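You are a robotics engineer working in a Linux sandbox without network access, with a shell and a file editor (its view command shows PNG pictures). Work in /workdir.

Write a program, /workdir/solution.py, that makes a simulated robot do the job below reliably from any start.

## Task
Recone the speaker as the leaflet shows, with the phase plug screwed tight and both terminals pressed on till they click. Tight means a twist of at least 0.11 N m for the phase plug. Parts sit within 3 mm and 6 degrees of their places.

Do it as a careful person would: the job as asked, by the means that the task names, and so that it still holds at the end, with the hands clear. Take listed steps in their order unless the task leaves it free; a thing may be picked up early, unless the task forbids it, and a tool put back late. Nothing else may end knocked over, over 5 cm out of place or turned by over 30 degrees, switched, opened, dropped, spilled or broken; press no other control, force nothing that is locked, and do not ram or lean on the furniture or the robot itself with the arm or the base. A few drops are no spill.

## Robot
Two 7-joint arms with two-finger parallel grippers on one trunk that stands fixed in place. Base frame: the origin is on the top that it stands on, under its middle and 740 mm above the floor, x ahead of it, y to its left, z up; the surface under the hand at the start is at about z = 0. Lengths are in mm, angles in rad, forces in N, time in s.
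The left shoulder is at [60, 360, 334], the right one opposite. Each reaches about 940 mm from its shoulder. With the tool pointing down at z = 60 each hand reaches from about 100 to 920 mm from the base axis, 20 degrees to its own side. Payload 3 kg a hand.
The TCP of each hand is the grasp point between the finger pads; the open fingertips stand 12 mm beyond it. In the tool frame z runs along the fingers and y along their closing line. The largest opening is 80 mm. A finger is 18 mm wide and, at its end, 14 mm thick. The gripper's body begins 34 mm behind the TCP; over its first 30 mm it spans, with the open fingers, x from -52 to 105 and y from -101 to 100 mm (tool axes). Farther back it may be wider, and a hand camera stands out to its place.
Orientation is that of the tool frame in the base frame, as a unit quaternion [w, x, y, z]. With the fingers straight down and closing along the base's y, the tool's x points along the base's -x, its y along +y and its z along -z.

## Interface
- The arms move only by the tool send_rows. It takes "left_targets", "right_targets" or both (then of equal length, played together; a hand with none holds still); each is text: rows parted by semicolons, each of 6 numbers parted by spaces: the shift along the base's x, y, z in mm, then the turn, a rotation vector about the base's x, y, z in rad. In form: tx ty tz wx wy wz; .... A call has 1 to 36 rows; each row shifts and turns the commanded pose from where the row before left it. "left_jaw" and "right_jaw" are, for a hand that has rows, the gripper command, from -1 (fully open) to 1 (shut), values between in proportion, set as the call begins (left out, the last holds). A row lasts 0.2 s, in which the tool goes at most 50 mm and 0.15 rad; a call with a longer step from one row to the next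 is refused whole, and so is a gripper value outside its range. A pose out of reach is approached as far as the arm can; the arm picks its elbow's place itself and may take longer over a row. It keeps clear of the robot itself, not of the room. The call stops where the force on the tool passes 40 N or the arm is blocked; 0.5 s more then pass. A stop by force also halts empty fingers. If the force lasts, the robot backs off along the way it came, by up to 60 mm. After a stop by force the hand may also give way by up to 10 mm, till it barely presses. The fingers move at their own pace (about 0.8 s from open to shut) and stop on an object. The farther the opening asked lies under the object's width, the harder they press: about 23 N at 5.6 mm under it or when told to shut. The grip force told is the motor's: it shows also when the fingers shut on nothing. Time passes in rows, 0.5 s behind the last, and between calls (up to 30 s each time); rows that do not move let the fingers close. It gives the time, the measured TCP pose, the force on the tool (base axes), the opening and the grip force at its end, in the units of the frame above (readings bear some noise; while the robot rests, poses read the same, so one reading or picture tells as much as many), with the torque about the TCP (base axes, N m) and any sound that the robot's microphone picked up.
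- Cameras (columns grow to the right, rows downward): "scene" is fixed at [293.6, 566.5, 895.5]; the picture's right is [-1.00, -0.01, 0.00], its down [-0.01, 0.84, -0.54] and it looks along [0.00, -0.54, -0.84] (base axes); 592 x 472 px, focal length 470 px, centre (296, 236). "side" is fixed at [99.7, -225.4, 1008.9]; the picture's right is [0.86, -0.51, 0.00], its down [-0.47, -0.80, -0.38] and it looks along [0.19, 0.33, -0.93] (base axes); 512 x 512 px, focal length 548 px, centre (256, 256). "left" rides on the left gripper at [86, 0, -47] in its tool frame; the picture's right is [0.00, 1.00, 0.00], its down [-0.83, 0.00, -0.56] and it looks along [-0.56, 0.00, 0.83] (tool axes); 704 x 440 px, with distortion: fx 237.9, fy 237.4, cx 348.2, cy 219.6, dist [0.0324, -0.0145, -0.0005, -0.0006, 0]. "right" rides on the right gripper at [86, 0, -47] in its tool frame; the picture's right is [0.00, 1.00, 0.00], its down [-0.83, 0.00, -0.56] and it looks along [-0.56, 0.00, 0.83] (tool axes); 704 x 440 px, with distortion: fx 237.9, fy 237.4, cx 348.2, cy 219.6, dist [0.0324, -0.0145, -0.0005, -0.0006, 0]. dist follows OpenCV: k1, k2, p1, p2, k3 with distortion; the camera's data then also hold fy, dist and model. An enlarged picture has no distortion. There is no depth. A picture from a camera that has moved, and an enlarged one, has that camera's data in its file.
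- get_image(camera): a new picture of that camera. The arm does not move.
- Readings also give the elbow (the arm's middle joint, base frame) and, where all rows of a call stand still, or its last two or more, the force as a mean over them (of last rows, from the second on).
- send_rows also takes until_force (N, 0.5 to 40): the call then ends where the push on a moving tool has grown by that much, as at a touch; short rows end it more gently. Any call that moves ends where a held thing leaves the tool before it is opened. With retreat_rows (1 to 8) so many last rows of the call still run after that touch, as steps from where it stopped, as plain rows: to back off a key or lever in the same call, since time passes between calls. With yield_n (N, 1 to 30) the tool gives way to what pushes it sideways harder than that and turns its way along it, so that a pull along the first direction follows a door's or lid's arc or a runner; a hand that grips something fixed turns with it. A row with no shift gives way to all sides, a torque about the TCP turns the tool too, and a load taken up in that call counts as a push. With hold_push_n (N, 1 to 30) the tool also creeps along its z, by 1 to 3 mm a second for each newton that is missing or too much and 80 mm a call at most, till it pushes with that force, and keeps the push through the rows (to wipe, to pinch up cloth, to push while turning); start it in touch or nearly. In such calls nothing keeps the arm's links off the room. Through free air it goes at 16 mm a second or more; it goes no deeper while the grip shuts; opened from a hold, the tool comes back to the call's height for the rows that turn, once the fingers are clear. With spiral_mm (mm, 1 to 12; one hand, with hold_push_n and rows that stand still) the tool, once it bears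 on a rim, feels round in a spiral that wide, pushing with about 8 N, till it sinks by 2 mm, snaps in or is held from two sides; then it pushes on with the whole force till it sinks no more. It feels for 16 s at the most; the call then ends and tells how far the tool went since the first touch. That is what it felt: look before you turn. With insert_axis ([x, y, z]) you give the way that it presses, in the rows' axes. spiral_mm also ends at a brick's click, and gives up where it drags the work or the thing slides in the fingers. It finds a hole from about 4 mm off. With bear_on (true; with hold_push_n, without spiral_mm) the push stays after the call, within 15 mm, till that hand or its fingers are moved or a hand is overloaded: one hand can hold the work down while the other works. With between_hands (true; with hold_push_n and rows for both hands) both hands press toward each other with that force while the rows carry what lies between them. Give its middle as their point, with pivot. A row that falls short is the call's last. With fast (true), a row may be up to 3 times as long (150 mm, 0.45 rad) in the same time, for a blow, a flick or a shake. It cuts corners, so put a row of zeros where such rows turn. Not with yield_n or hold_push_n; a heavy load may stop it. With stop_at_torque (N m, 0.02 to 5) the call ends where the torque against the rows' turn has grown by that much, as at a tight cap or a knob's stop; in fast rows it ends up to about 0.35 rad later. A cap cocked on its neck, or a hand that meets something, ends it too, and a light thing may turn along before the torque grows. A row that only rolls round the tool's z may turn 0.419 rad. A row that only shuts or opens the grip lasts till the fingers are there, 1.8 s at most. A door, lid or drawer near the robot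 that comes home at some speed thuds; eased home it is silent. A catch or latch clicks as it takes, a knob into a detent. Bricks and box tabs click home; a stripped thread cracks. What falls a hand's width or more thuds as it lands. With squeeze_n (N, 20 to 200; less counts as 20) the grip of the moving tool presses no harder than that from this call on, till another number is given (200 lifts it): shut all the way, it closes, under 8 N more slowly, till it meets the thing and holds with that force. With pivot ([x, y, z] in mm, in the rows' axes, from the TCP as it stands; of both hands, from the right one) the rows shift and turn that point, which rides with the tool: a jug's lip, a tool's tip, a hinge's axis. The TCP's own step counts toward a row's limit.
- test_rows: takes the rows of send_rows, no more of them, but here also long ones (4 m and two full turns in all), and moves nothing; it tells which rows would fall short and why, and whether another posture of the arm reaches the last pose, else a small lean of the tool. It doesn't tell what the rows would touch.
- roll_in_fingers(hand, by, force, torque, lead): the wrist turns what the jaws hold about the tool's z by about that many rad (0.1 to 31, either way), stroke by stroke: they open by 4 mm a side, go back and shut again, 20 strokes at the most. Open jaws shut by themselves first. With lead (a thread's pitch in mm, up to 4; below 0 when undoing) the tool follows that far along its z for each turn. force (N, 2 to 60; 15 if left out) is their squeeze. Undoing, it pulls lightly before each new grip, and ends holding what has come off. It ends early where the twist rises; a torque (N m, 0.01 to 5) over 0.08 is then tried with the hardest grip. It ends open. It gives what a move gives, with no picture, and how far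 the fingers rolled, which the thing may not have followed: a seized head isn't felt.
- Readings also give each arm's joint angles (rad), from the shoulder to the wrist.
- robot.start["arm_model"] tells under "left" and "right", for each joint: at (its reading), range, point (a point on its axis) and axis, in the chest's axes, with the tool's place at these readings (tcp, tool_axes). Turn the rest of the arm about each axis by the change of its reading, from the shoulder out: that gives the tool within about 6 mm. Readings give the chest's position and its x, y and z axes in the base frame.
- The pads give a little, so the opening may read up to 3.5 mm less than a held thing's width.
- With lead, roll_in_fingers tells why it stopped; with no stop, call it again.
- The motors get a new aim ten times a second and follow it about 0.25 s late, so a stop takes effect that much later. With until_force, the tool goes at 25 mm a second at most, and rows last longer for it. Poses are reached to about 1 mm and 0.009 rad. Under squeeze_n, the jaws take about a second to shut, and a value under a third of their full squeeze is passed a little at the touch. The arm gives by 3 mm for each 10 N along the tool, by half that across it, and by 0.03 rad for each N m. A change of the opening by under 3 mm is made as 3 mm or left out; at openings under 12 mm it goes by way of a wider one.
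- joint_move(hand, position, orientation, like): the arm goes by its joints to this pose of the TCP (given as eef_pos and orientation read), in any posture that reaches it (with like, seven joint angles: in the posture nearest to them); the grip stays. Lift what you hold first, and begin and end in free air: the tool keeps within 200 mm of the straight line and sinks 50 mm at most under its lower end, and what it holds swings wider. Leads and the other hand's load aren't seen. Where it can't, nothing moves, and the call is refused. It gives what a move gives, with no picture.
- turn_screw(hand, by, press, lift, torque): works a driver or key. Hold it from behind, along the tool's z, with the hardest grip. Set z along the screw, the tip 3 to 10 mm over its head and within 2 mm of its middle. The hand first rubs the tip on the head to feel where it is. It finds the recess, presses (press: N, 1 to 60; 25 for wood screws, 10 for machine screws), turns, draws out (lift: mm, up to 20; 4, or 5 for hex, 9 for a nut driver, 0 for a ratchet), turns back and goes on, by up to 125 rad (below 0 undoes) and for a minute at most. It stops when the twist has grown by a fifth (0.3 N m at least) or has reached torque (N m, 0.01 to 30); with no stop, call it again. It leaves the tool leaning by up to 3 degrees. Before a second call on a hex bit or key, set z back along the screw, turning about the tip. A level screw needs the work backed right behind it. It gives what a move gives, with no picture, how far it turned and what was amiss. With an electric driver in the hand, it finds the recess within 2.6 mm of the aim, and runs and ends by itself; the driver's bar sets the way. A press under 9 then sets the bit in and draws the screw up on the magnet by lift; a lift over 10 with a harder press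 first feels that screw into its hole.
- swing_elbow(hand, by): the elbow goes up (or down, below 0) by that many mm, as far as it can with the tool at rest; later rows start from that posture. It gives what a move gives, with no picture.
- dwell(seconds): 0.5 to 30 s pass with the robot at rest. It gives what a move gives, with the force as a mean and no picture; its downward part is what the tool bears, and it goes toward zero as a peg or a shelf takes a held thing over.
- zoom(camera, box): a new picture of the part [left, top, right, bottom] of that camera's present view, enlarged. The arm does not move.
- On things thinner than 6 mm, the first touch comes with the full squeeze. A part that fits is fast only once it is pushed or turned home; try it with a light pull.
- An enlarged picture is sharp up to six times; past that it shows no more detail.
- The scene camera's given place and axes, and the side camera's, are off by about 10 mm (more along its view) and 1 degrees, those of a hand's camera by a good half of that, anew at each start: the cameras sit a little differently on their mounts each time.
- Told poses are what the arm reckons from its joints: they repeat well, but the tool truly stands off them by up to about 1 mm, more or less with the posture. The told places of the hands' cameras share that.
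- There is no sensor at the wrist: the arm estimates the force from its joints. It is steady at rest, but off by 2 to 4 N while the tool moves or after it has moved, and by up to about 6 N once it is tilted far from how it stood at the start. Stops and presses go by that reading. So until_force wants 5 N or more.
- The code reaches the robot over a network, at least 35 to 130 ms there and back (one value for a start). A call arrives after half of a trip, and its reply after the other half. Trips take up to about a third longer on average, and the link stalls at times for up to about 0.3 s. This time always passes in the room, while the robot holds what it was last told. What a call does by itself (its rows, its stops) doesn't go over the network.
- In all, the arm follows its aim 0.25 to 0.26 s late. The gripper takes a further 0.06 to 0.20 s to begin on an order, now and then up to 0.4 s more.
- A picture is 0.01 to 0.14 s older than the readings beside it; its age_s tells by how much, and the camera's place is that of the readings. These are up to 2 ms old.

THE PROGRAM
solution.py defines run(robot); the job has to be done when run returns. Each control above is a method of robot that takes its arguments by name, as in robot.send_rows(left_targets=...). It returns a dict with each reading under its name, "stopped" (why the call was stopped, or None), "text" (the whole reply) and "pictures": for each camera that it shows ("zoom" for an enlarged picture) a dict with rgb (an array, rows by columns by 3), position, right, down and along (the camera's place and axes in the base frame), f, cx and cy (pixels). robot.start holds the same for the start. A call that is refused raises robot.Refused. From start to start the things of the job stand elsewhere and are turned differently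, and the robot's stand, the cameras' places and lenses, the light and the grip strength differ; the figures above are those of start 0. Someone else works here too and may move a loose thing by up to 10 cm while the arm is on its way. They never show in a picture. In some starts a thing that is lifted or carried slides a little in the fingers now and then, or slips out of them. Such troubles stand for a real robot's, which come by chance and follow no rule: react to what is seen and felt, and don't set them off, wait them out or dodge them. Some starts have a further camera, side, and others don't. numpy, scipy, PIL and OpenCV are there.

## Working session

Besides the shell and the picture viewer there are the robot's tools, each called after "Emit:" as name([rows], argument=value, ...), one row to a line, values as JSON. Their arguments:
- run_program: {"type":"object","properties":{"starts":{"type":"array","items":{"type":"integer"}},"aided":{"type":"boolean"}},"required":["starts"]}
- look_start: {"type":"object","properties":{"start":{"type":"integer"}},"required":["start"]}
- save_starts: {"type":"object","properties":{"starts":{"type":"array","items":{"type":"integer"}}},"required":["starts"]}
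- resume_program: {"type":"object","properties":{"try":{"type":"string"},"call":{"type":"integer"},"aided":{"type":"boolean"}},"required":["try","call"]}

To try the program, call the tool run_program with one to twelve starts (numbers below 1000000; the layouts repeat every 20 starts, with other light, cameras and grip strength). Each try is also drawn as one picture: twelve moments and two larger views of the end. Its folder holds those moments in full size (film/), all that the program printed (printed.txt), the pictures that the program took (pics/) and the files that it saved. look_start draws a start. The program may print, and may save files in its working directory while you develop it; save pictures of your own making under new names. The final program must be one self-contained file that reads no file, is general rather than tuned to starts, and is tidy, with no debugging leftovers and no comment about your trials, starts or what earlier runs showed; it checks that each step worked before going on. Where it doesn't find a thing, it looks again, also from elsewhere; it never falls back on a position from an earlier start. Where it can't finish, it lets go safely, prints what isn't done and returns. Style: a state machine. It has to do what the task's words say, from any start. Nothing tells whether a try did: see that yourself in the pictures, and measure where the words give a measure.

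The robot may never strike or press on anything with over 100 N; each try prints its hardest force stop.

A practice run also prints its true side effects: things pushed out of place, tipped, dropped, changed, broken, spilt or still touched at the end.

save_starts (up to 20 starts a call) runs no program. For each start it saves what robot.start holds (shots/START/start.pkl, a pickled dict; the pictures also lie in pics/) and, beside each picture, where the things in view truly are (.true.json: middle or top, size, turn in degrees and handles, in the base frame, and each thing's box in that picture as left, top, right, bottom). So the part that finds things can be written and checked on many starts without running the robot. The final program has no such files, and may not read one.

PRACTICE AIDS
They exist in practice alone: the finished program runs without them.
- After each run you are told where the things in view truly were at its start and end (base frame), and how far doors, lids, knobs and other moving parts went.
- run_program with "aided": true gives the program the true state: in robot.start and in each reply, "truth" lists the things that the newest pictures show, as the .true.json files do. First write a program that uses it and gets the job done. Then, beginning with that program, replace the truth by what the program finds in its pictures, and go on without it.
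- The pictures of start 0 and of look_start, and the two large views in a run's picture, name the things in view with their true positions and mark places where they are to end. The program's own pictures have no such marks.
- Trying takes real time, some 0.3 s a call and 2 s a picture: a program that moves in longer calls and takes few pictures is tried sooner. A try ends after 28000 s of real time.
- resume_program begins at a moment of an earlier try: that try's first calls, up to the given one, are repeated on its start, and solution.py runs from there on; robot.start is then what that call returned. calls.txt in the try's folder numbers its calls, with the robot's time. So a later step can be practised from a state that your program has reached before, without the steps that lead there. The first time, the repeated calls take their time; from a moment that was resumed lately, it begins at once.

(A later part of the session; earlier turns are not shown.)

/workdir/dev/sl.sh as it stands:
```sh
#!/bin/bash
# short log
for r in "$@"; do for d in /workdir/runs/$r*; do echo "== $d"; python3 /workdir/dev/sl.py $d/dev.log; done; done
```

Emit:
run_program(starts=[616,619,603,601,605,608,612,617], aided=true)

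```text
start 616: the program ran to its end; ended at 365 s after 261 calls; force stops 0; side effects: none; picture: runs/033_start616/film.png
truly, at the start (base frame, mm): voice coil middle [208.0, 227.0, 30.0], turned -87.0 degrees; yellow spider middle [358.0, -121.0, 11.0], turned -94.0 degrees; paper cone middle [345.0, 277.0, 20.0], turned 1.0 degrees; cork gasket middle [379.0, -239.0, 11.0], turned -94.0 degrees; cork gasket middle [325.0, -235.0, 11.0], turned -94.0 degrees; cork gasket middle [271.0, -231.0, 11.0], turned -94.0 degrees; cork gasket middle [217.0, -228.0, 11.0], turned -94.0 degrees; phase plug middle [196.0, 296.0, 36.0], turned -87.0 degrees; red terminal middle [202.0, -95.0, 13.0], turned 168.0 degrees; black terminal middle [126.0, -115.0, 8.0], turned 72.0 degrees; recone leaflet middle [553.0, 58.0, 133.0], turned -93.0 degrees; cream parts tray middle [295.0, -179.0, 7.0], turned -94.0 degrees; speaker basket middle [290.0, 65.0, 43.0], turned -90.0 degrees; green parts tray middle [288.0, 314.0, 9.0], turned -87.0 degrees
truly, at the end (base frame, mm): voice coil middle [307.0, 66.0, 37.0], turned -65.0 degrees; yellow spider middle [338.0, -43.0, 14.0], turned 126.0 degrees; paper cone middle [345.0, 277.0, 20.0], turned 1.0 degrees; cork gasket middle [379.0, -239.0, 11.0], turned -94.0 degrees; cork gasket middle [325.0, -235.0, 11.0], turned -94.0 degrees; cork gasket middle [271.0, -231.0, 11.0], turned -94.0 degrees; cork gasket middle [217.0, -228.0, 11.0], turned -94.0 degrees; phase plug middle [196.0, 296.0, 36.0], turned -86.0 degrees; red terminal middle [202.0, -95.0, 13.0], turned 168.0 degrees; black terminal middle [126.0, -115.0, 8.0], turned 72.0 degrees; red grille cloth middle [386.0, 557.0, 21.0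], its own corners [[403.0, 646.0, 1.0], [467.0, 550.0, 1.0], [287.0, 503.0, 1.0], [317.0, 551.0, 37.0]], 23% lying open; green parts tray middle [288.0, 314.0, 9.0], turned -86.0 degrees
Not done: spider, cone, gasket, gasket, gasket, gasket, phase plug, black terminal, red terminal

start 619: the program ran to its end; ended at 934 s after 572 calls; force stops 0; side effects: none; picture: runs/033_start619/film.png
truly, at the start (base frame, mm): voice coil middle [258.0, 123.0, 30.0], turned -86.0 degrees; yellow spider middle [394.0, -211.0, 11.0], turned -91.0 degrees; paper cone middle [358.0, 231.0, 20.0], turned -86.0 degrees; cork gasket middle [420.0, -327.0, 11.0], turned -91.0 degrees; cork gasket middle [366.0, -326.0, 11.0], turned -91.0 degrees; cork gasket middle [312.0, -326.0, 11.0], turned -91.0 degrees; cork gasket middle [258.0, -325.0, 11.0], turned -91.0 degrees; phase plug middle [246.0, 193.0, 36.0], turned -86.0 degrees; red terminal middle [260.0, -207.0, 13.0], turned -36.0 degrees; black terminal middle [108.0, -190.0, 8.0], turned 133.0 degrees; recone leaflet middle [596.0, 54.0, 133.0], turned -90.0 degrees; cream parts tray middle [333.0, -272.0, 7.0], turned -91.0 degrees; speaker basket middle [340.0, -35.0, 43.0], turned -90.0 degrees; green parts tray middle [337.0, 211.0, 9.0], turned -86.0 degrees
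truly, at the end (base frame, mm): voice coil middle [357.0, -35.0, 37.0], turned -116.0 degrees; yellow spider middle [358.0, -34.0, 50.0], turned -110.0 degrees; paper cone middle [358.0, -35.0, 71.0], turned -175.0 degrees; cork gasket middle [429.0, -34.0, 88.0], turned -89.0 degrees; cork gasket middle [356.0, 37.0, 88.0], turned 1.0 degrees; cork gasket middle [358.0, -107.0, 88.0], turned 180.0 degrees; cork gasket middle [284.0, -35.0, 88.0], turned 91.0 degrees; phase plug middle [357.0, -35.0, 82.0], turned -116.0 degrees; red terminal middle [246.0, -56.0, 44.0], turned -158.0 degrees; black terminal middle [246.0, -16.0, 44.0], turned -33.0 degrees; red grille cloth middle [436.0, 457.0, 21.0], its own corners [[453.0, 546.0, 1.0], [517.0, 449.0, 1.0], [337.0, 403.0, 1.0], [368.0, 451.0, 37.0]], 23% lying open; cream parts tray middle [333.0, -272.0, 7.0], turned -91.0 degrees

start 603: the program ran to its end; ended at 1244 s after 769 calls; force stops 0; side effects: none; picture: runs/033_start603/film.png
truly, at the start (base frame, mm): voice coil middle [259.0, 222.0, 30.0], turned -90.0 degrees; yellow spider middle [405.0, -128.0, 11.0], turned -90.0 degrees; paper cone middle [380.0, 262.0, 20.0], turned 4.0 degrees; cork gasket middle [433.0, -244.0, 11.0], turned -90.0 degrees; cork gasket middle [379.0, -244.0, 11.0], turned -90.0 degrees; cork gasket middle [325.0, -244.0, 11.0], turned -90.0 degrees; cork gasket middle [271.0, -244.0, 11.0], turned -90.0 degrees; phase plug middle [252.0, 347.0, 18.0], turned 66.0 degrees; red terminal middle [184.0, -175.0, 8.0], turned -106.0 degrees; black terminal middle [261.0, -155.0, 13.0], turned -113.0 degrees; recone leaflet middle [611.0, 77.0, 133.0], turned -89.0 degrees; cream parts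 tray middle [345.0, -190.0, 7.0], turned -90.0 degrees; speaker basket middle [340.0, 65.0, 43.0], turned -90.0 degrees; green parts tray middle [344.0, 304.0, 9.0], turned -90.0 degrees
truly, at the end (base frame, mm): voice coil middle [357.0, 65.0, 37.0], turned -110.0 degrees; yellow spider middle [357.0, 66.0, 50.0], turned -80.0 degrees; paper cone middle [356.0, 65.0, 71.0], turned 7.0 degrees; cork gasket middle [428.0, 65.0, 88.0], turned -90.0 degrees; cork gasket middle [355.0, -7.0, 88.0], turned -180.0 degrees; cork gasket middle [357.0, 136.0, 88.0], turned 0.0 degrees; cork gasket middle [284.0, 65.0, 88.0], turned 89.0 degrees; phase plug middle [356.0, 65.0, 82.0], turned -178.0 degrees; red terminal middle [245.0, 45.0, 44.0], turned 125.0 degrees; black terminal middle [246.0, 85.0, 44.0], turned -69.0 degrees; red grille cloth middle [436.0, 557.0, 21.0], its own corners [[453.0, 646.0, 1.0], [517.0, 549.0, 1.0], [337.0, 503.0, 1.0], [368.0, 551.0, 37.0]], 23% lying open; green parts tray middle [344.0, 304.0, 9.0], turned -90.0 degrees; cream parts tray middle [345.0, -190.0, 7.0], turned -90.0 degrees; recone leaflet middle [611.0, 77.0, 133.0], turned -89.0 degrees

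start 601: the program ran to its end; ended at 1180 s after 718 calls; force stops 0; side effects: none; picture: runs/033_start601/film.png
truly, at the start (base frame, mm): voice coil middle [260.0, 228.0, 30.0], turned -90.0 degrees; yellow spider middle [414.0, -123.0, 11.0], turned -90.0 degrees; paper cone middle [367.0, 328.0, 20.0], turned -90.0 degrees; cork gasket middle [442.0, -239.0, 11.0], turned -90.0 degrees; cork gasket middle [388.0, -240.0, 11.0], turned -90.0 degrees; cork gasket middle [334.0, -240.0, 11.0], turned -90.0 degrees; cork gasket middle [280.0, -240.0, 11.0], turned -90.0 degrees; phase plug middle [246.0, 360.0, 18.0], turned 76.0 degrees; red terminal middle [241.0, -145.0, 13.0], turned 179.0 degrees; black terminal middle [169.0, -210.0, 8.0], turned 104.0 degrees; recone leaflet middle [607.0, 15.0, 133.0], turned -92.0 degrees; cream parts tray middle [354.0, -186.0, 7.0], turned -90.0 degrees; green parts tray middle [345.0, 310.0, 9.0], turned -90.0 degrees; speaker basket middle [340.0, 65.0, 43.0], turned -90.0 degrees; red grille cloth middle [436.0, 557.0, 21.0], its own corners [[453.0, 646.0, 1.0], [517.0, 550.0, 1.0], [337.0, 503.0, 1.0], [367.0, 551.0, 37.0]], 23% lying open
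truly, at the end (base frame, mm): voice coil middle [356.0, 65.0, 37.0], turned -110.0 degrees; yellow spider middle [357.0, 65.0, 50.0], turned -128.0 degrees; paper cone middle [357.0, 65.0, 71.0], turned -91.0 degrees; cork gasket middle [430.0, 64.0, 88.0], turned -91.0 degrees; cork gasket middle [285.0, 66.0, 88.0], turned 89.0 degrees; cork gasket middle [358.0, 136.0, 88.0], turned -1.0 degrees; cork gasket middle [356.0, -8.0, 88.0], turned 179.0 degrees; phase plug middle [357.0, 65.0, 82.0], turned -91.0 degrees; red terminal middle [246.0, 46.0, 44.0], turned 2.0 degrees; black terminal middle [246.0, 86.0, 44.0], turned -150.0 degrees; red grille cloth middle [436.0, 557.0, 21.0], its own corners [[453.0, 646.0, 1.0], [517.0, 550.0, 1.0], [337.0, 503.0, 1.0], [367.0, 551.0, 37.0]], 23% lying open; green parts tray middle [345.0, 310.0, 9.0], turned -90.0 degrees; cream parts tray middle [354.0, -186.0, 7.0], turned -90.0 degrees

start 605: the program ran to its end; ended at 1036 s after 654 calls; force stops 0; side effects: none; picture: runs/033_start605/film.png
truly, at the start (base frame, mm): voice coil middle [260.0, 228.0, 30.0], turned -90.0 degrees; yellow spider middle [421.0, -133.0, 11.0], turned -91.0 degrees; paper cone middle [367.0, 328.0, 20.0], turned -90.0 degrees; cork gasket middle [447.0, -249.0, 11.0], turned -91.0 degrees; cork gasket middle [393.0, -248.0, 11.0], turned -91.0 degrees; cork gasket middle [339.0, -247.0, 11.0], turned -91.0 degrees; cork gasket middle [285.0, -246.0, 11.0], turned -91.0 degrees; phase plug middle [266.0, 335.0, 18.0], turned 29.0 degrees; red terminal middle [252.0, -163.0, 13.0], turned 75.0 degrees; black terminal middle [175.0, -133.0, 8.0], turned 67.0 degrees; recone leaflet middle [610.0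, 75.0, 133.0], turned -90.0 degrees; cream parts tray middle [360.0, -194.0, 7.0], turned -91.0 degrees; green parts tray middle [345.0, 310.0, 9.0], turned -90.0 degrees; speaker basket middle [340.0, 65.0, 43.0], turned -90.0 degrees; red grille cloth middle [436.0, 557.0, 21.0], its own corners [[453.0, 646.0, 1.0], [517.0, 549.0, 1.0], [337.0, 503.0, 1.0], [368.0, 551.0, 37.0]], 23% lying open
truly, at the end (base frame, mm): voice coil middle [357.0, 66.0, 37.0], turned -124.0 degrees; yellow spider middle [356.0, 66.0, 50.0], turned -90.0 degrees; paper cone middle [356.0, 66.0, 71.0], turned -89.0 degrees; cork gasket middle [285.0, 65.0, 88.0], turned 91.0 degrees; cork gasket middle [428.0, 68.0, 88.0], turned -90.0 degrees; cork gasket middle [358.0, -6.0, 88.0], turned -180.0 degrees; cork gasket middle [356.0, 138.0, 88.0], turned 1.0 degrees; phase plug middle [357.0, 66.0, 82.0], turned 81.0 degrees; red terminal middle [246.0, 44.0, 44.0], turned -33.0 degrees; black terminal middle [245.0, 84.0, 44.0], turned 133.0 degrees; red grille cloth middle [436.0, 557.0, 21.0], its own corners [[453.0, 646.0, 1.0], [517.0, 549.0, 1.0], [337.0, 503.0, 1.0], [368.0, 551.0, 37.0]], 23% lying open; green parts tray middle [345.0, 310.0, 9.0], turned -90.0 degrees; cream parts tray middle [360.0, -194.0, 7.0], turned -91.0 degrees

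start 608: the program ran to its end; ended at 1071 s after 681 calls; force stops 0; side effects: none; picture: runs/033_start608/film.png
truly, at the start (base frame, mm): voice coil middle [260.0, 228.0, 30.0], turned -90.0 degrees; yellow spider middle [418.0, -136.0, 11.0], turned -97.0 degrees; paper cone middle [367.0, 328.0, 20.0], turned -90.0 degrees; cork gasket middle [432.0, -255.0, 11.0], turned -97.0 degrees; cork gasket middle [378.0, -248.0, 11.0], turned -97.0 degrees; cork gasket middle [325.0, -242.0, 11.0], turned -97.0 degrees; cork gasket middle [271.0, -235.0, 11.0], turned -97.0 degrees; phase plug middle [239.0, 337.0, 18.0], turned -96.0 degrees; red terminal middle [159.0, -181.0, 8.0], turned -75.0 degrees; black terminal middle [267.0, -135.0, 13.0], turned 26.0 degrees; recone leaflet middle [610.0, 75.0, 133.0], turned -90.0 degrees; cream parts tray middle [351.0, -190.0, 7.0], turned -97.0 degrees; speaker basket middle [340.0, 65.0, 43.0], turned -90.0 degrees; green parts tray middle [345.0, 310.0, 9.0], turned -90.0 degrees
truly, at the end (base frame, mm): voice coil middle [357.0, 64.0, 37.0], turned -112.0 degrees; yellow spider middle [357.0, 64.0, 50.0], turned -68.0 degrees; paper cone middle [357.0, 63.0, 71.0], turned -101.0 degrees; cork gasket middle [285.0, 66.0, 88.0], turned -92.0 degrees; cork gasket middle [354.0, -9.0, 88.0], turned 178.0 degrees; cork gasket middle [428.0, 62.0, 88.0], turned -91.0 degrees; cork gasket middle [358.0, 136.0, 88.0], turned -2.0 degrees; phase plug middle [357.0, 64.0, 82.0], turned -157.0 degrees; red terminal middle [245.0, 47.0, 44.0], turned -111.0 degrees; black terminal middle [246.0, 87.0, 44.0], turned -129.0 degrees; red grille cloth middle [436.0, 557.0, 21.0], its own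 corners [[453.0, 646.0, 1.0], [517.0, 550.0, 1.0], [337.0, 503.0, 1.0], [367.0, 551.0, 37.0]], 23% lying open; green parts tray middle [345.0, 310.0, 9.0], turned -90.0 degrees; cream parts tray middle [351.0, -191.0, 7.0], turned -97.0 degrees; recone leaflet middle [610.0, 75.0, 133.0], turned -90.0 degrees

start 612: the program ran to its end; ended at 521 s after 316 calls; force stops 0; side effects: none; picture: runs/033_start612/film.png
truly, at the start (base frame, mm): voice coil middle [260.0, 228.0, 30.0], turned -90.0 degrees; yellow spider middle [405.0, -128.0, 11.0], turned -90.0 degrees; paper cone middle [395.0, 284.0, 20.0], turned -166.0 degrees; cork gasket middle [433.0, -244.0, 11.0], turned -90.0 degrees; cork gasket middle [379.0, -244.0, 11.0], turned -90.0 degrees; cork gasket middle [325.0, -244.0, 11.0], turned -90.0 degrees; cork gasket middle [271.0, -244.0, 11.0], turned -90.0 degrees; phase plug middle [245.0, 319.0, 18.0], turned 70.0 degrees; red terminal middle [119.0, -90.0, 8.0], turned 82.0 degrees; black terminal middle [171.0, -153.0, 8.0], turned 73.0 degrees; recone leaflet middle [610.0, 75.0, 133.0], turned -90.0 degrees; cream parts tray middle [345.0, -190.0, 7.0], turned -90.0 degrees; speaker basket middle [340.0, 65.0, 43.0], turned -90.0 degrees; green parts tray middle [345.0, 310.0, 9.0], turned -90.0 degrees
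truly, at the end (base frame, mm): voice coil middle [357.0, 66.0, 37.0], turned -11.0 degrees; yellow spider middle [384.0, -37.0, 14.0], turned -87.0 degrees; paper cone middle [396.0, 283.0, 20.0], turned -165.0 degrees; cork gasket middle [433.0, -244.0, 11.0], turned -90.0 degrees; cork gasket middle [379.0, -244.0, 11.0], turned -90.0 degrees; cork gasket middle [325.0, -244.0, 11.0], turned -90.0 degrees; cork gasket middle [271.0, -244.0, 11.0], turned -90.0 degrees; phase plug middle [244.0, 319.0, 18.0], turned 164.0 degrees; red terminal middle [119.0, -90.0, 8.0], turned 82.0 degrees; black terminal middle [171.0, -153.0, 8.0], turned 73.0 degrees; red grille cloth middle [436.0, 557.0, 21.0], its own corners [[453.0, 646.0, 1.0], [517.0, 549.0, 1.0], [337.0, 503.0, 1.0], [368.0, 551.0, 37.0]], 23% lying open; green parts tray middle [345.0, 310.0, 9.0], turned -90.0 degrees; cream parts tray middle [345.0, -190.0, 7.0], turned -90.0 degrees
Not done: spider, cone, gasket, gasket, gasket, gasket, phase plug, black terminal, red terminal

start 617: the program ran to its end; ended at 172 s after 129 calls; force stops 0; side effects: none; picture: runs/033_start617/film.png
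truly, at the start (base frame, mm): voice coil middle [260.0, 228.0, 30.0], turned -90.0 degrees; yellow spider middle [418.0, -113.0, 11.0], turned -89.0 degrees; paper cone middle [367.0, 328.0, 20.0], turned -90.0 degrees; cork gasket middle [448.0, -229.0, 11.0], turned -89.0 degrees; cork gasket middle [394.0, -229.0, 11.0], turned -89.0 degrees; cork gasket middle [340.0, -230.0, 11.0], turned -89.0 degrees; cork gasket middle [286.0, -231.0, 11.0], turned -89.0 degrees; phase plug middle [253.0, 298.0, 36.0], turned -90.0 degrees; red terminal middle [170.0, -111.0, 8.0], turned -144.0 degrees; black terminal middle [196.0, -167.0, 8.0], turned 41.0 degrees; recone leaflet middle [599.0, 67.0, 133.0], turned -90.0 degrees; green parts tray middle [345.0, 310.0, 9.0], turned -90.0 degrees; speaker basket middle [340.0, 65.0, 43.0], turned -90.0 degrees; cream parts tray middle [359.0, -176.0, 7.0], turned -89.0 degrees
truly, at the end (base frame, mm): voice coil middle [282.0, 293.0, 27.0], turned 146.0 degrees; yellow spider middle [418.0, -113.0, 11.0], turned -89.0 degrees; paper cone middle [361.0, 327.0, 26.0], turned -89.0 degrees; cork gasket middle [448.0, -229.0, 11.0], turned -89.0 degrees; cork gasket middle [394.0, -229.0, 11.0], turned -89.0 degrees; cork gasket middle [340.0, -230.0, 11.0], turned -89.0 degrees; cork gasket middle [286.0, -231.0, 11.0], turned -89.0 degrees; phase plug middle [253.0, 298.0, 36.0], turned -90.0 degrees; red terminal middle [170.0, -111.0, 8.0], turned -144.0 degrees; black terminal middle [196.0, -167.0, 8.0], turned 41.0 degrees; red grille cloth middle [436.0, 557.0, 21.0], its own corners [[453.0, 646.0, 1.0], [517.0, 550.0, 1.0], [337.0, 503.0, 1.0], [367.0, 551.0, 37.0]], 23% lying open; green parts tray middle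 [345.0, 310.0, 9.0], turned -90.0 degrees; cream parts tray middle [359.0, -176.0, 7.0], turned -89.0 degrees
Not done: voice coil, spider, cone, gasket, gasket, gasket, gasket, phase plug, black terminal, red terminal
```

```bash
cd /workdir && ls && ls runs | tail -30 && cat dev/build.sh && cat dev/hooks.py | head -120
```

```text
__pycache__
dev
pics
runs
shots
solution.py
src
start0
v
030_start408
030_start409
031_start410
031_start411
031_start412
031_start413
031_start414
031_start415
031_start416
031_start417
031_start418
031_start419
032_start500
032_start503
032_start506
032_start509
032_start511
032_start513
032_start514
032_start515
032_start516
032_start519
033_start601
033_start603
033_start605
033_start608
033_start612
033_start616
033_start617
033_start619
#!/bin/bash
cd /workdir; cat src/*.py > solution.py; [ "$1" != final ] && cat dev/hooks.py >> solution.py; python3 -m py_compile solution.py && wc -l solution.py


# ======================= development hooks =======================
import pickle, time, traceback, re
np.set_printoptions(precision=1, suppress=True, linewidth=250)
_log = open('dev.log', 'w'); _snaps = []; _J = [None]; _ncalls = [0]
def LOG(*a):
    _log.write(' '.join(str(x) for x in a) + '\n'); _log.flush()
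def _d(p): return '(%.1f %.1f %.1f h%.0f t%.0f)' % (*p[:3, 3], (heading_of(p[:3, 1]) / DEG - 90 + 180) % 360 - 180, math.degrees(math.asin(np.clip(p[2, 0], -1, 1))))
def _truth(thing):
    T = [t for t in _J[0].readings.get('truth', []) if 'centre' in t and thing.model.name in t['name']]
    if not T: return ''
    p = apply(thing.pose, thing.model.surface); loc = (thing.model.surface.min(0) + thing.model.surface.max(0)) / 2
    c = apply(thing.pose, loc); t = min(T, key=lambda t: length(c - t['centre']))
    return 'err%s tilt%s' % (c - t['centre'], t.get('tilt'))
def _t(t): return '%s%s z%s q%.2f %s' % (t.model.name[:7], t.middle, np.round(t.pose[:3, 2] * 100).astype(int), t.quality, _truth(t))
def _wrap(cls, name, after):
    f = getattr(cls, name)
    def g(self, *a, **k):
        r = f(self, *a, **k); after(self, r, *a, **k); return r
    g.__name__ = name
    setattr(cls, name, g)
def _call(self, r, control, **k):
    _ncalls[0] += 1
    extra = [l for l in r['text'].split('\n') if not l.startswith(('t:', 'left_', 'right_', 'chest', 'left joints', 'right joints', 'stops so far', 'hardest press', 'truth', 'age_s', 'head pan'))]
    if control != 'zoom' and (extra or r['stopped'] or _state[0] == 'press'):
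        LOG('    !', control, _d(self.pose), 'F', self.read('force'), 'op', self.read('opening'), r['stopped'] and r['stopped'].replace("the force on the tool changed by as much as was asked; the commanded pose now lies on the row's line, as far along as the tool got", 'touch'), [e[:150].replace("the force on the tool changed by as much as was asked; the commanded pose now lies on the row's line, as far along as the tool got", 'touch') for e in extra])
_wrap(Arm, 'call', _call)
def _look(self, pic, *a, **k):
    j = _J[0]
    _snaps.append(dict(state=_state[0], side=self.side, t=j.readings['t'], told=pic.told, focal=pic.focal, centre=pic.centre, rgb=cv2.imencode('.png', pic.rgb.astype(np.uint8))[1], mount=self.camera.mount.copy(), cast=self.camera.cast, cal=self.camera.calibrated,
        tool=self.pose, opening=self.read('opening'), things=[(t.model.name, t.pose.copy(), t.quality, t in j.world.seated.values(), t is j.part) for t in j.world.things], truth=j.readings.get('truth'), joints=self.joints, hold=None if j.take is None else j.take.hold.copy()))
    LOG('    pic', len(_snaps) - 1, self.side[0], _d(self.pose))
_wrap(Arm, 'look', _look)
_tr = Arm.can_follow
def _cf(self, legs):
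    real = self.robot.test_rows; box = []
    class R:
        Refused = self.robot.Refused
        def test_rows(s, **k):
            r = real(**k); box.append(r['text']); return r
    rob, self.robot = self.robot, R()
    try: ok = _tr(self, legs)
    finally: self.robot = rob
    if not ok: LOG('    test fails', self.side[0], _d(legs[1][-1]), _d(legs[2][-1]), len(legs[1]), re.sub(r'\s+', ' ', box[0])[:170] if box else 'refused')
    return ok
Arm.can_follow = _cf
_wrap(Job, 'travel', lambda s, r, arm, goal, *a, **k: r or LOG('    no travel', arm.side[0], _d(goal)))
_wrap(Job, 'calibrate', lambda s, r, arm: LOG('  calibrated', arm.side, r, difference(np.eye(4), arm.camera.mount) * [1, 1, 1, 1e3, 1e3, 1e3], _t(s.world.speaker[0])))
_wrap(Job, 'sees_part', lambda s, r: LOG('  sees', r, _t(s.part)))
_wrap(Job, 'measure_hold', lambda s, r, *a: LOG('  hold', r, 'op', s.arm.read('opening'), apply(invert(s.arm.pose), s.part.middle), 'lean %.1f' % (lean(s.part.pose) / DEG), _t(s.part)))
_wrap(World, 'follow_speaker', lambda s, r, *a: LOG('  speaker', r, s.speaker[0].pose[:3, 3], 'yaw %.2f q%.2f' % (heading_of(s.speaker[0].pose[:3, 0]) / DEG, s.speaker[0].quality)))
_wrap(World, 'follow_board', lambda s, r, *a: LOG('  board', r, s.speaker[0].pose[:3, 3], 'yaw %.2f' % (heading_of(s.speaker[0].pose[:3, 0]) / DEG)))
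_wrap(World, 'pin_down', lambda s, r, p, t: LOG('  pin', r, _t(t)))
_wrap(World, 'sits', lambda s, r, p, t, seat: LOG('  sits', r, t.middle - Thing(t.model, s.place(seat)).middle, _t(t)))
_state = ['']
_wrap(World, 'hunt', lambda s, r, pics, model, spot: LOG('  hunted', [_t(t) for t in s.loose(model)]))
DROP = {'gasket': 0.3, 'voice coil': 0.4, 'spider': 0.4, 'cone': 0.4, 'phase plug': 0.25, 'red terminal': 0.25, 'black terminal': 0.25}
_rng = [None]; _dropped = Counter()
_move = Arm.move
def _dropping(self, *poses, **k):
    j = _J[0]
    lifting = _state[0] == 'pick' and k.get('pace') == 15
    if (lifting or _state[0] in ('carry', 'set_down') and len(poses) > 3) and j.take and self is j.arm and abs(self.read('opening') - j.take.width) < 3.5:
        name = j.part.model.name
        if _rng[0] is None: _rng[0] = np.random.default_rng(int(abs(self.pose[:3, 3].sum()) * 10))
        if _dropped[name] < 1 and _rng[0].random() < DROP.get(name, 0) * (0.4 if lifting else 0.8):
            _dropped[name] += 1
            far = _rng[0].uniform(0, 90)
            n = max(1, sum(length((p - poses[0])[:3, 3]) < far for p in poses))
            _move(self, *poses[:n], **k)
            self.grip(min(80, j.take.width + 12)); self.grip(0)
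            LOG('  DROPPED', name, _d(self.pose))
            return False
    return _move(self, *poses, **k)
Arm.move = _dropping
def run(robot):
    job = _J[0] = Job(robot)
    state = job.survey
    try:
        while state:
            name = _state[0] = state.__name__
            if name != 'choose': LOG('%s t=%.0f cpu=%.0f' % (name.upper(), job.readings['t'], time.process_time()), job.part.model.name if job.part else '', ('%s %s w%.0f o%.0f' % ('STX'[job.take.purpose], job.arm.side, job.take.width, job.take.opening)) if name == 'pick' else '')
            try: state = state()
            except Exception:
                LOG(traceback.format_exc()); print('fault'); job.faults += 1; state = job.recover; continue
            if name == 'survey':
                for t in job.world.things[3:]: LOG('   ', _t(t))
            if name == 'align' and state == job.insert: LOG('  aligned', difference(job.arm.pose, raised(job.seat_pose, job.seat.entry + 1)) * [1, 1, 1, 1e3, 1e3, 1e3])
            if name in ('insert', 'screw', 'press'):
                LOG('  left %.1f' % job.way_left, 'F', job.arm.read('force'), 'off', (job.arm.pose - job.seat_pose)[:2, 3], job.fastened)
    finally:
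        pickle.dump(_snaps, open('snaps.pkl', 'wb'))
```

```bash
cd /workdir && cat src/g_job.py
```

```text
# ---------------------------------------------------------------------------------------------
# The job, as a state machine. Each state does one thing, checks it, and returns the next state.
# ---------------------------------------------------------------------------------------------

PARKS = {"right": shift(535, -355, 345) @ pointing(), "left": shift(540, 435, 345) @ pointing()}
OVERVIEWS = {"right": [(330, -110), (300, 40), (400, -200)], "left": [(340, 200), (300, 20), (420, 300)]}
CALIBRATION_VIEWS = [(0, 75, 0), (0, 62, 120), (0, 62, -120), (50, 56, 0), (-50, 56, 0), (100, 80, 0), (-100, 80, 0),
                     (150, 62, 0), (-150, 62, 0)]
LOOKOUTS = [(330, -200), (170, -120), (330, 280), (190, 120), (500, -260), (300, -380), (500, 380), (470, 60)]
HOVER = 45
MOST_ROUNDS, MOST_FAULTS = 14, 4
AIM_OFFSETS = [(0, 0), (0, 0), (1.2, 0), (-1.2, 0), (0, 1.2), (0, -1.2)]
PLUG_TWIST, PLUG_LEAD = 0.2, 1.25
MOST_PRESS = 30


class Job:
    def __init__(self, robot):
        self.readings = dict(robot.start)
        self.arms = [Arm(robot, side, self.readings, park) for side, park in PARKS.items()]
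        self.world = World()
        self.grasps, self.tries = defaultdict(list), Counter()
        self.searches = itertools.cycle([self.search, self.hunt])
        self.rounds = self.reviews = self.faults = 0
        self.part = self.take = self.origin = self.first_hold = self.seat = self.spin = None
        self.catches, self.fastened = 0, False

    @property
    def arm(self):
        return self.take.arm

    @property
    def seat_pose(self):
        """The tool's pose when the held part is in its seat."""
        return self.world.place(self.seat) @ turn(z=self.spin) @ self.take.hold

    @property
    def way_left(self):
        """How far the held part has yet to go down before it rests on its seat."""
        return self.arm.pose[2, 3] - self.seat_pose[2, 3] - self.seat.rest

    # Actions that several states share

    def planner(self, *without):
        return Planner(self.arms, self.world, *without)

    def travel(self, arm, goal, beyond=None, loaded=False):
        """Take the arm to the goal, with the other one parked, if it can also go to `beyond` and back up from there."""
        for other in self.arms:
            if other is not arm and goal is not arm.park:
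                self.park(other)
        load = apply(invert(self.take.hold), self.part.model.sparse) if loaded else np.empty((0, 3))
        onward = [] if beyond is None else [beyond, goal, raised(goal, max(0, TRAVEL_HEIGHTS[2] - goal[2, 3]))]
        for legs in self.planner(*[self.part] * loaded).routes(arm, goal, load):
            if arm.can_follow([*legs, onward]):
                return all(arm.move(*leg) for leg in legs if length(difference(arm.aim, leg[-1])) > 1e-3)
        return False

    def park(self, arm):
        if not arm.parked:
            if not self.travel(arm, arm.park):
                arm.rise(max(0, TRAVEL_HEIGHTS[-1] - arm.pose[2, 3]))
            arm.unwind()

    def go_to_see(self, thing, arms=None, distance=190):
        """Bring a camera to where it sees the thing well, and return its arm."""
        for arm, pose in itertools.islice(self.planner().views(thing, arms or self.arms, distance), 12):
            arm.grip(80)
            if self.travel(arm, pose):
                return arm
        return None

    def sight_speaker(self, arms=None):
        """Look at the whole speaker and correct its pose; return the picture if it is seen."""
        for distance in (200, 290):
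            basket = self.world.speaker[0]
            arm = self.go_to_see(basket, arms, distance)
            if arm:
                picture = arm.look(basket.middle, 1.2 * distance)
                if self.world.follow_speaker(picture) or self.world.follow_speaker(arm.look()):
                    return picture
        return None

    def calibrate(self, arm):
        """Learn how the arm's camera truly sits, from views of the basket, and tell whether they all agree."""
        basket, pictures = self.world.speaker[0], []
        basket.pose = raised(basket.pose, -basket.pose[2, 3])
        for heading, elevation, aside in CALIBRATION_VIEWS:
            pose = self.planner().view(arm, basket.middle + (0, aside, 0), heading * DEG, elevation * DEG, 230)
            if pose is not None and len(pictures) < 6 and self.travel(arm, pose):
                pictures.append(arm.look(basket.middle, 250))
                fit(pictures, [basket], [], 12, [10, 10, 0, 0, 0, 0.1], mount_slack=[8] * 3 + [0.015] * 3)
        if len(pictures) >= 3:
            fit(pictures, [basket], [], 3, [3, 3, 0, 0, 0, 0.02], mount_slack=[3] * 3 + [0.01] * 3)
            arm.camera.calibrated = all(fit([picture], [basket], [], 0, [0] * 6) > 0.3 for picture in pictures)
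        return arm.camera.calibrated

    def sees_part(self):
        """Look at the loose part from where the hand is, and correct its pose."""
        part = self.part
        found = refined(self.arm.look(part.middle, 2 * part.model.reach + 30), part, self.world.others(part), 4)
        if found.quality > SEEN_WELL:
            part.become(found)
        return found.quality > SEEN_WELL

    def grips_part(self):
        """Bring the held part's pose up to date, and tell whether it is still between the fingers."""
        self.part.pose = self.arm.pose @ invert(self.take.hold)
        return abs(self.arm.read("opening") - self.take.width) < 3.5

    def measure_hold(self, picture=None):
        """Find how the part lies in the fingers, and tell whether it is still there."""
        part, arm = self.part, self.arm
        if not self.grips_part():
            return False
        picture = picture or arm.look(part.middle, 2 * part.model.reach + 30)
        part.become(fitted_in_hand(picture, part, self.world.others(part), arm.pose, self.first_hold))
        self.take.hold = invert(part.pose) @ arm.pose
        return True

    def was_tried(self, take):
        """Whether much the same take has been tried before, with the part where it is now."""
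        grasp, earlier = self.part.pose @ take.hold, self.grasps[take.arm, take.model]
        return any(length(difference(pose, grasp) * (1, 1, 1, 30, 30, 30)) < 12 for pose in earlier)

    def let_go(self):
        self.arm.grip(self.take.opening if self.first_hold is None else self.take.release)
        self.arm.rise(HOVER, pace=10, until_force=10)

    # States

    def survey(self):
        """Find the basket, calibrate both cameras on it, and find everything else."""
        world, pictures = self.world, []
        for arm in self.arms:
            arm.move(shift(min(arm.pose[0, 3], arm.park[0, 3]), arm.pose[1, 3], arm.park[2, 3]) @ pointing())
            arm.unwind()
        for arm in self.arms:
            for spot in OVERVIEWS[arm.side]:
                if not arm.camera.calibrated and self.travel(arm, shift(*spot, 270) @ pointing(0, 30 * DEG)):
                    arm.camera.mount = np.eye(4)
                    pictures.append(arm.look())
                    world.complete(pictures[-1], [BASKET, LEAFLET])
                    if world.speaker and not self.calibrate(arm):
                        world.forget(world.speaker[0])
            if not arm.camera.calibrated:
                return self.give_up
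        world.things = [*FIXTURES, *world.speaker]
        for picture in pictures:
            world.update(picture, [LEAFLET])
            world.update(picture, TRAYS)
        world.add_cloth(pictures[-1])
        for picture in pictures:
            world.update(picture, PARTS)
        return self.choose

    def choose(self):
        """Choose a part for the first step that is not done."""
        self.take = self.first_hold = None
        if not self.world.open_seats:
            return self.review
        self.rounds += 1
        if self.rounds > MOST_ROUNDS:
            return self.give_up
        if self.world.missing:
            return next(self.searches)
        parts = [part for seat in self.world.open_seats for part in self.world.loose(seat.model)]
        self.part = min(parts, key=lambda part: self.tries[part] - 3 * self.world.lies_on_speaker(part))
        self.tries[self.part] += 1
        return self.inspect

    def search(self):
        """Look for a missing part, first where the last one was and then all over the bench."""
        spots = LOOKOUTS if self.part is None else [self.part.middle[:2], *LOOKOUTS]
        for spot in spots:
            arm = self.go_to_see(Thing(PEG, shift(*spot)), distance=(290, 215)[self.rounds % 2])
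            if arm:
                picture = arm.look()
                self.world.complete(picture, [LEAFLET, *TRAYS])
                self.world.update(picture, PARTS)
                if not self.world.missing:
                    break
        return self.choose

    def hunt(self):
        """Look from three sides for a missing part that leans on something, where it last was and on the speaker."""
        self.sight_speaker()
        for target in [*(Thing(PEG, shift(*part.middle[:2])) for part in [self.part] if part), self.world.speaker[0]]:
            pictures = []
            for arm, pose in self.planner().views(target, self.arms, 270):
                eye = (pose @ arm.eye)[:3, 3]
                if len(pictures) < 3 and all(length(eye - p.eye) > 150 for p in pictures) and self.travel(arm, pose):
                    pictures.append(arm.look(target.middle, 340))
            for model in self.world.missing:
                self.world.hunt(pictures, model, target.middle)
            if not self.world.missing:
                break
        return self.choose

    def inspect(self):
        """See the part and its neighbours from near by."""
        part, arm = self.part, self.go_to_see(self.part)
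        if arm:
            picture = arm.look()
            self.world.follow_trays(picture)
            self.world.update(picture, PARTS)
            if self.world.pin_down(arm.look(part.middle, 2 * part.model.reach + 40), part):
                return self.approach
        self.world.forget(part)
        return self.choose

    def approach(self):
        """Bring an open hand over the part. The cone and the plug hide their seats, so their hand looks there first."""
        part, sighted = self.part, None
        takes = itertools.filterfalse(self.was_tried, self.planner(part).takes(part))
        for take in itertools.islice(takes, 30):
            if part.model in (CONE, PLUG) and take.purpose == SEAT and take.arm is not sighted:
                sighted = take.arm
                self.sight_speaker([take.arm])
            take.arm.grip(take.opening)
            grasp = part.pose @ take.hold
            if self.travel(take.arm, raised(grasp, HOVER), grasp):
                self.take = take
                return self.pick
        self.grasps.clear()
        return self.choose

    def pick(self):
        """Go down over the part, shut the fingers on it and lift it."""
        arm, take, part = self.arm, self.take, self.part
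        before, insists = part.middle, self.tries[part] > 1 or take.purpose != SEAT
        self.grasps[arm, part.model].append(part.pose @ take.hold)
        if not self.sees_part() or length(part.middle - before) > 6:
            return self.choose
        looks_level = (part.pose @ take.hold)[2, 0] < -0.2
        near = arm.steer(raised(part.pose @ take.hold, 5), pace=6) and (looks_level or self.sees_part() or insists)
        if near and arm.steer(part.pose @ take.hold):
            self.origin = part.pose
            arm.grip(0)
            if take.purpose == SHIFT and arm.read("opening") > 8:
                take.width = arm.read("opening")
            self.first_hold = take.hold = take.straighten @ centred(invert(part.pose) @ arm.pose, take.hold)
            if self.grips_part() and arm.rise(8, pace=2, until_force=10) and arm.rise(HOVER, pace=15):
                if part.model is CONE and not self.world.all(PEG):
                    self.world.things.append(Thing(PEG, self.world.first_seen[CONE]))
                if self.measure_hold():
                    return self.carry if take.purpose == SEAT else self.set_down
        return self.release

    def set_down(self):
        """Set the held part down on a free place, or back where it was."""
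        arm, take, part = self.arm, self.take, self.part
        free = itertools.islice(self.planner(part).set_downs(take, self.origin[:3, 3]), 12)
        for pose in itertools.chain(free, [self.origin @ take.hold]):
            arrived = self.travel(arm, raised(pose, 30), pose, loaded=True)
            if not self.measure_hold():
                break
            if arrived:
                self.tries[part] = 0
                break
        if self.grips_part():
            arm.rise(self.world.floor(part.middle) - part.points[:, 2].min() - 2, pace=3, until_force=5)
            self.grips_part()
        return self.release

    def release(self):
        """Open the hand and take it up from a part that is not seated. If the part has got away, it is missing."""
        if self.first_hold is not None and not self.grips_part():
            self.world.forget(self.part)
        self.let_go()
        return self.choose

    def carry(self):
        """Bring the held part over a seat."""
        self.catches, self.fastened = 0, False
        for self.seat, self.spin in itertools.islice(self.planner(self.part).seatings(self.take), 12):
            if self.travel(self.arm, raised(self.seat_pose, self.seat.entry + 16), self.seat_pose, loaded=True):
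                return self.align
            if not self.grips_part():
                return self.release
        return self.set_down

    def align(self):
        """Line the held part up with its seat on the way down, by pictures that show both."""
        arm, part, seat = self.arm, self.part, self.seat
        for height in (9, 4, 1):
            if height > 1:
                self.grips_part()
                picture = arm.look(part.pose[:3, 3], 2 * part.model.reach + 70)
                if not self.measure_hold(picture):
                    return self.check
                before = self.seat_pose
                if part.model is not CONE and not self.world.follow_seat(picture, seat):
                    return self.set_down
                if length((self.seat_pose - before)[:3, 3]) > 8:
                    return self.carry
            arm.steer(raised(self.seat_pose, seat.entry + height) @ shift(*AIM_OFFSETS[self.catches]))
        return self.insert

    def insert(self):
        """Lower the part, going along with what guides it sideways. If it stops too soon, it has caught."""
        arm = self.arm
        arm.clicked = False
        for push in (6, 6, 8, 10):
            before = arm.pose
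            arm.rise(-self.way_left - 1.5, pace=2, until_force=push)
            if not self.grips_part():
                return self.check
            if self.way_left < 1.5:
                return {PLUG: self.screw, BLACK: self.press, RED: self.press}.get(self.seat.model, self.check)
            arm.move(shift(*(arm.pose - before)[:2, 3]) @ arm.aim)
        self.catches += 1
        arm.rise(self.seat.entry + 16 - self.seat.rest - self.way_left, pace=5)
        return self.align if self.catches < len(AIM_OFFSETS) else self.set_down

    def screw(self):
        """Turn the plug down its thread till the twist is reached, with the tool on the plug's axis."""
        arm, top = self.arm, self.world.place(self.seat) @ shift(z=self.seat.rest + PLUG.grip.height)
        upright = shift(*top[:3, 3]) @ pointing(heading_of(arm.pose[:3, 1]) - 90 * DEG)
        if lean(arm.pose, upright) > 2 * DEG or length((arm.pose - upright)[:2, 3]) > 1.5:
            arm.grip(self.take.release)
            arm.steer(upright)
        for _ in range(3):
            reply = arm.call("roll_in_fingers", hand=arm.side, by=31, force=20, torque=PLUG_TWIST, lead=PLUG_LEAD)
            arm.aim = arm.pose
            self.fastened = "rose to the torque asked for" in reply["text"]
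            if self.fastened or "hold nothing" in reply["text"]:
                break
        return self.check

    def press(self):
        """Press the terminal on, a little at a time, till it clicks."""
        arm = self.arm
        for _ in range(14):
            if not arm.clicked and arm.read("force")[2] < MOST_PRESS:
                arm.rise(-1)
        self.fastened = arm.clicked
        arm.rise((arm.pose - arm.aim)[2, 3], pace=2)
        return self.check

    def check(self):
        """Let go of the part, and see whether it sits in its place."""
        part, seat, world = self.part, self.seat, self.world
        part.pose = world.place(seat) @ turn(z=self.spin)
        self.let_go()
        picture = self.arm.look(part.middle, 2 * part.model.reach + 70)
        world.follow_seat(picture, seat)
        if self.fastened:
            part.pose = world.place(seat)
        if self.fastened or world.sits(picture, part, seat) and not seat.rest:
            world.seated[seat], self.rounds = part, 0
        return self.choose

    def review(self):
        """See that the gaskets, which nothing holds down, are still in their places."""
        self.reviews += 1
        picture = self.sight_speaker()
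        for seat, part in list(self.world.seated.items()):
            if picture and seat.model is GASKET and not self.world.sits(picture, part, seat):
                del self.world.seated[seat]
        if len(self.world.seated) == sum(map(len, STEPS)):
            return self.finish
        return self.choose if self.reviews < 3 else self.give_up

    def recover(self):
        """After a refused call or another fault, put down what is held, and go on unless faults keep coming."""
        if self.faults <= MOST_FAULTS and self.first_hold is not None and self.grips_part():
            return self.set_down
        if self.faults < MOST_FAULTS:
            return self.choose if all(arm.camera.calibrated for arm in self.arms) else self.survey
        return self.give_up if self.faults <= MOST_FAULTS + 1 else None

    def give_up(self):
        undone = [seat.model.name for step in STEPS for seat in step if seat not in self.world.seated]
        print("Not done:", ", ".join(undone))
        return self.finish

    def finish(self):
        for arm in self.arms:
            self.park(arm)


def run(robot):
    job = Job(robot)
    state = job.survey
    while state:
        try:
            state = state()
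        except Exception as fault:
            print(f"Fault in {state.__name__}: {fault!r}")
            job.faults += 1
            state = job.recover
```

```bash
cd /workdir && dev/sl.sh 033 | cut -c1-420; grep -c "leant\|Traceback" runs/033*/dev.log; cat dev/t516.py
```

```text
== /workdir/runs/033_start601
vc@70 R / s@121 Sr c DROP~ rel SEARCH ; Sr NO-sees ; Sr NO-sees ca[0.6] ok / c@248 R | R ; Sr c {22.5 None ['heard: thud']} DROP~ rel HUNT ; L ; L ; R / pp@529 Xr down rel ; Tr down rel ; Sr c {37.0 None ['heard: thud']} DROP~ rel SEARCH ; Tr down rel ; Sr ca[0.2] scr[-4.0!] / bt@835 Tl down DROP~ NO-hold rel HUNT ;? Tl down rel ; Sr ca[-0.4] pr[-1.6!] / rt@1008 Xl down DROP~ NO-hold rel SEARCH ; Xl down rel ; Tl dow
== /workdir/runs/033_start603
vc@67 R / s@116 R / c@165 Sr c DROP~ rel SEARCH HUNT ; R | R ; R ; L ; L / pp@520 Xr down rel ; Tl down rel ; Sl c {37.4 None ['heard: thud']} DROP~ rel SEARCH ; Tl down rel ; Sl ca[-0.4] scr[-3.9!] / bt@814 Tl NO-sees / rt@835 Tl down DROP~ NO-hold rel HUNT ; Xl down rel ; Tl down rel ; Sl ca[-0.1] pr[-1.2!] / bt@1008 NO-pin SEARCH ; Tl down DROP~ NO-hold rel HUNT ; Tl down rel ; Tl down rel ; Sr ca[-0.4] pr[-1.4!] 
== /workdir/runs/033_start605
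vc@66 Sr c {43.8 None ['heard: thud']} DROP~ rel SEARCH ; Xr down rel ; Tr down~ rel ; R / s@224 Sr DROP rel HUNT ; R / c@346 R | L ; L ; L ; Sr DROP rel SEARCH??~ ; R / pp@590 Xr down DROP~ NO-hold rel HUNT ; Tr down rel ; Sr ca[-0.4] scr[-5.8!] / bt@838 Tl down rel ; Sl ca[-0.6] pr[-1.6!] / rt@929 Tl down rel ; Sl ca[-0.5] pr[-1.4!] REVIEW ok ok ok ok FINISH
== /workdir/runs/033_start608
vc@69 R / s@118 R / c@171 R | Sl NO-sees ; L ; L ; Sr c {22.4 None ['heard: thud']} DROP~ rel SEARCH ; R ; L / pp@412 Xr down {14.1 stopped in row 15 (right hand): the held thing left the tool; the commanded pose is n}~ NO-hold rel HUNT ;~ Xr DROP rel SEARCH ;~ Xr down rel ; Tr down rel ; Sr ca[0.0] scr[-4.7!] / bt@723 Tl down rel ; Sr ca[-1.0] pr[-2.2!] / rt@821 Xl down rel ; Tl down rel ; Sl c {26.9 None ['heard: t
== /workdir/runs/033_start612
vc@70 NO-pin SEARCH ; Sr c {43.9 None ['heard: thud']} DROP~ rel HUNT ; Xr down rel ; Tr down~~~ rel ; R / s@314 Sr c DROP~ rel SEARCH ; NO-pin HUNT ; ; ; NO-pin SEARCH ; NO-pin HUNT ; ; ; NO-pin SEARCH GIVE_UP FINISH
== /workdir/runs/033_start616
vc@68 Sr c DROP~ rel SEARCH ; Xr down rel ; Tr down<4~0?> rel ; R / s@235 Sr c DROP~ rel HUNT ; ; ; ; ; ; ; ; ; ; ; ; GIVE_UP FINISH
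== /workdir/runs/033_start617
vc@68 Sr c {44.1 None ['heard: thud']} DROP~ rel SEARCH ; ; ; ; ; ; ; ; ; ; ; ; GIVE_UP FINISH
== /workdir/runs/033_start619
vc@69 R / s@120 L / c@164 Sr DROP rel SEARCH ; R | R ; L ; {79.9 stopped in row 24 (left hand): the arm was blocked (arm near the other arm); the comm}~ Sl c {22.3 None ['heard: thud']} DROP~ rel HUNT<1~6?> ; L ; L / pp@482 Sr ca[-0.1] scr[-3.5!] / bt@657 Tl down<1~5?> rel ; Sl ca[-0.6] pr[-2.2!] / rt@750 Xl down DROP~ NO-hold rel SEARCH ;<2~4?> Xl down rel ; Tr down rel ; Sr ca[-0.1] pr[-2.6!] REVIEW ok ok ok ok FIN
runs/033_start601/dev.log:0
runs/033_start603/dev.log:0
runs/033_start605/dev.log:0
runs/033_start608/dev.log:0
runs/033_start612/dev.log:0
runs/033_start616/dev.log:0
runs/033_start617/dev.log:0
runs/033_start619/dev.log:0
exec(open("dev/t_take.py").read().split("\nif __name__")[0])
pic,w,part,s=load(sys.argv[1],int(sys.argv[2])); pl=Planner(arms,w,part); print(desc(part))
rows=[]
for way in ways_to_take(part,w.floor(part.middle)):
    pose=part.pose@way.hold
    F,Bd=apply(pose,finger_points(way.width,way.width+5)),apply(pose,HAND_BODY)
    pl.relief.clears(F,1.5,1); pl.relief.clears(Bd,3)
    f=((F[:,2]-pl.relief.widened[1.5][pl.relief.cells(F)]).min()-1,(Bd[:,2]-pl.relief.widened[3][pl.relief.cells(Bd)]).min()-3)
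    rows.append((min(f),f,way,pose))
for m,f,way,pose in sorted(rows,key=lambda r:-r[0])[:8]:
    print('STX'[way.purpose],dp(pose),np.round(f,1),[pl.reaches(a,pose) for a in arms],[next(pl.set_downs(replace(way,arm=a),part.middle),None) is not None for a in arms if way.purpose])
m,f,way,pose=sorted(rows,key=lambda r:-r[0])[1]
places,free=pl.free_places; print(part.model.reach,np.sort(free)[-12:],places[np.argsort(free)[-6:]])
t0=time.time(); print([('STX'[k.purpose],k.arm.side,dp(part.pose@k.hold)) for k in itertools.islice(pl.takes(part),3)],time.time()-t0)
```

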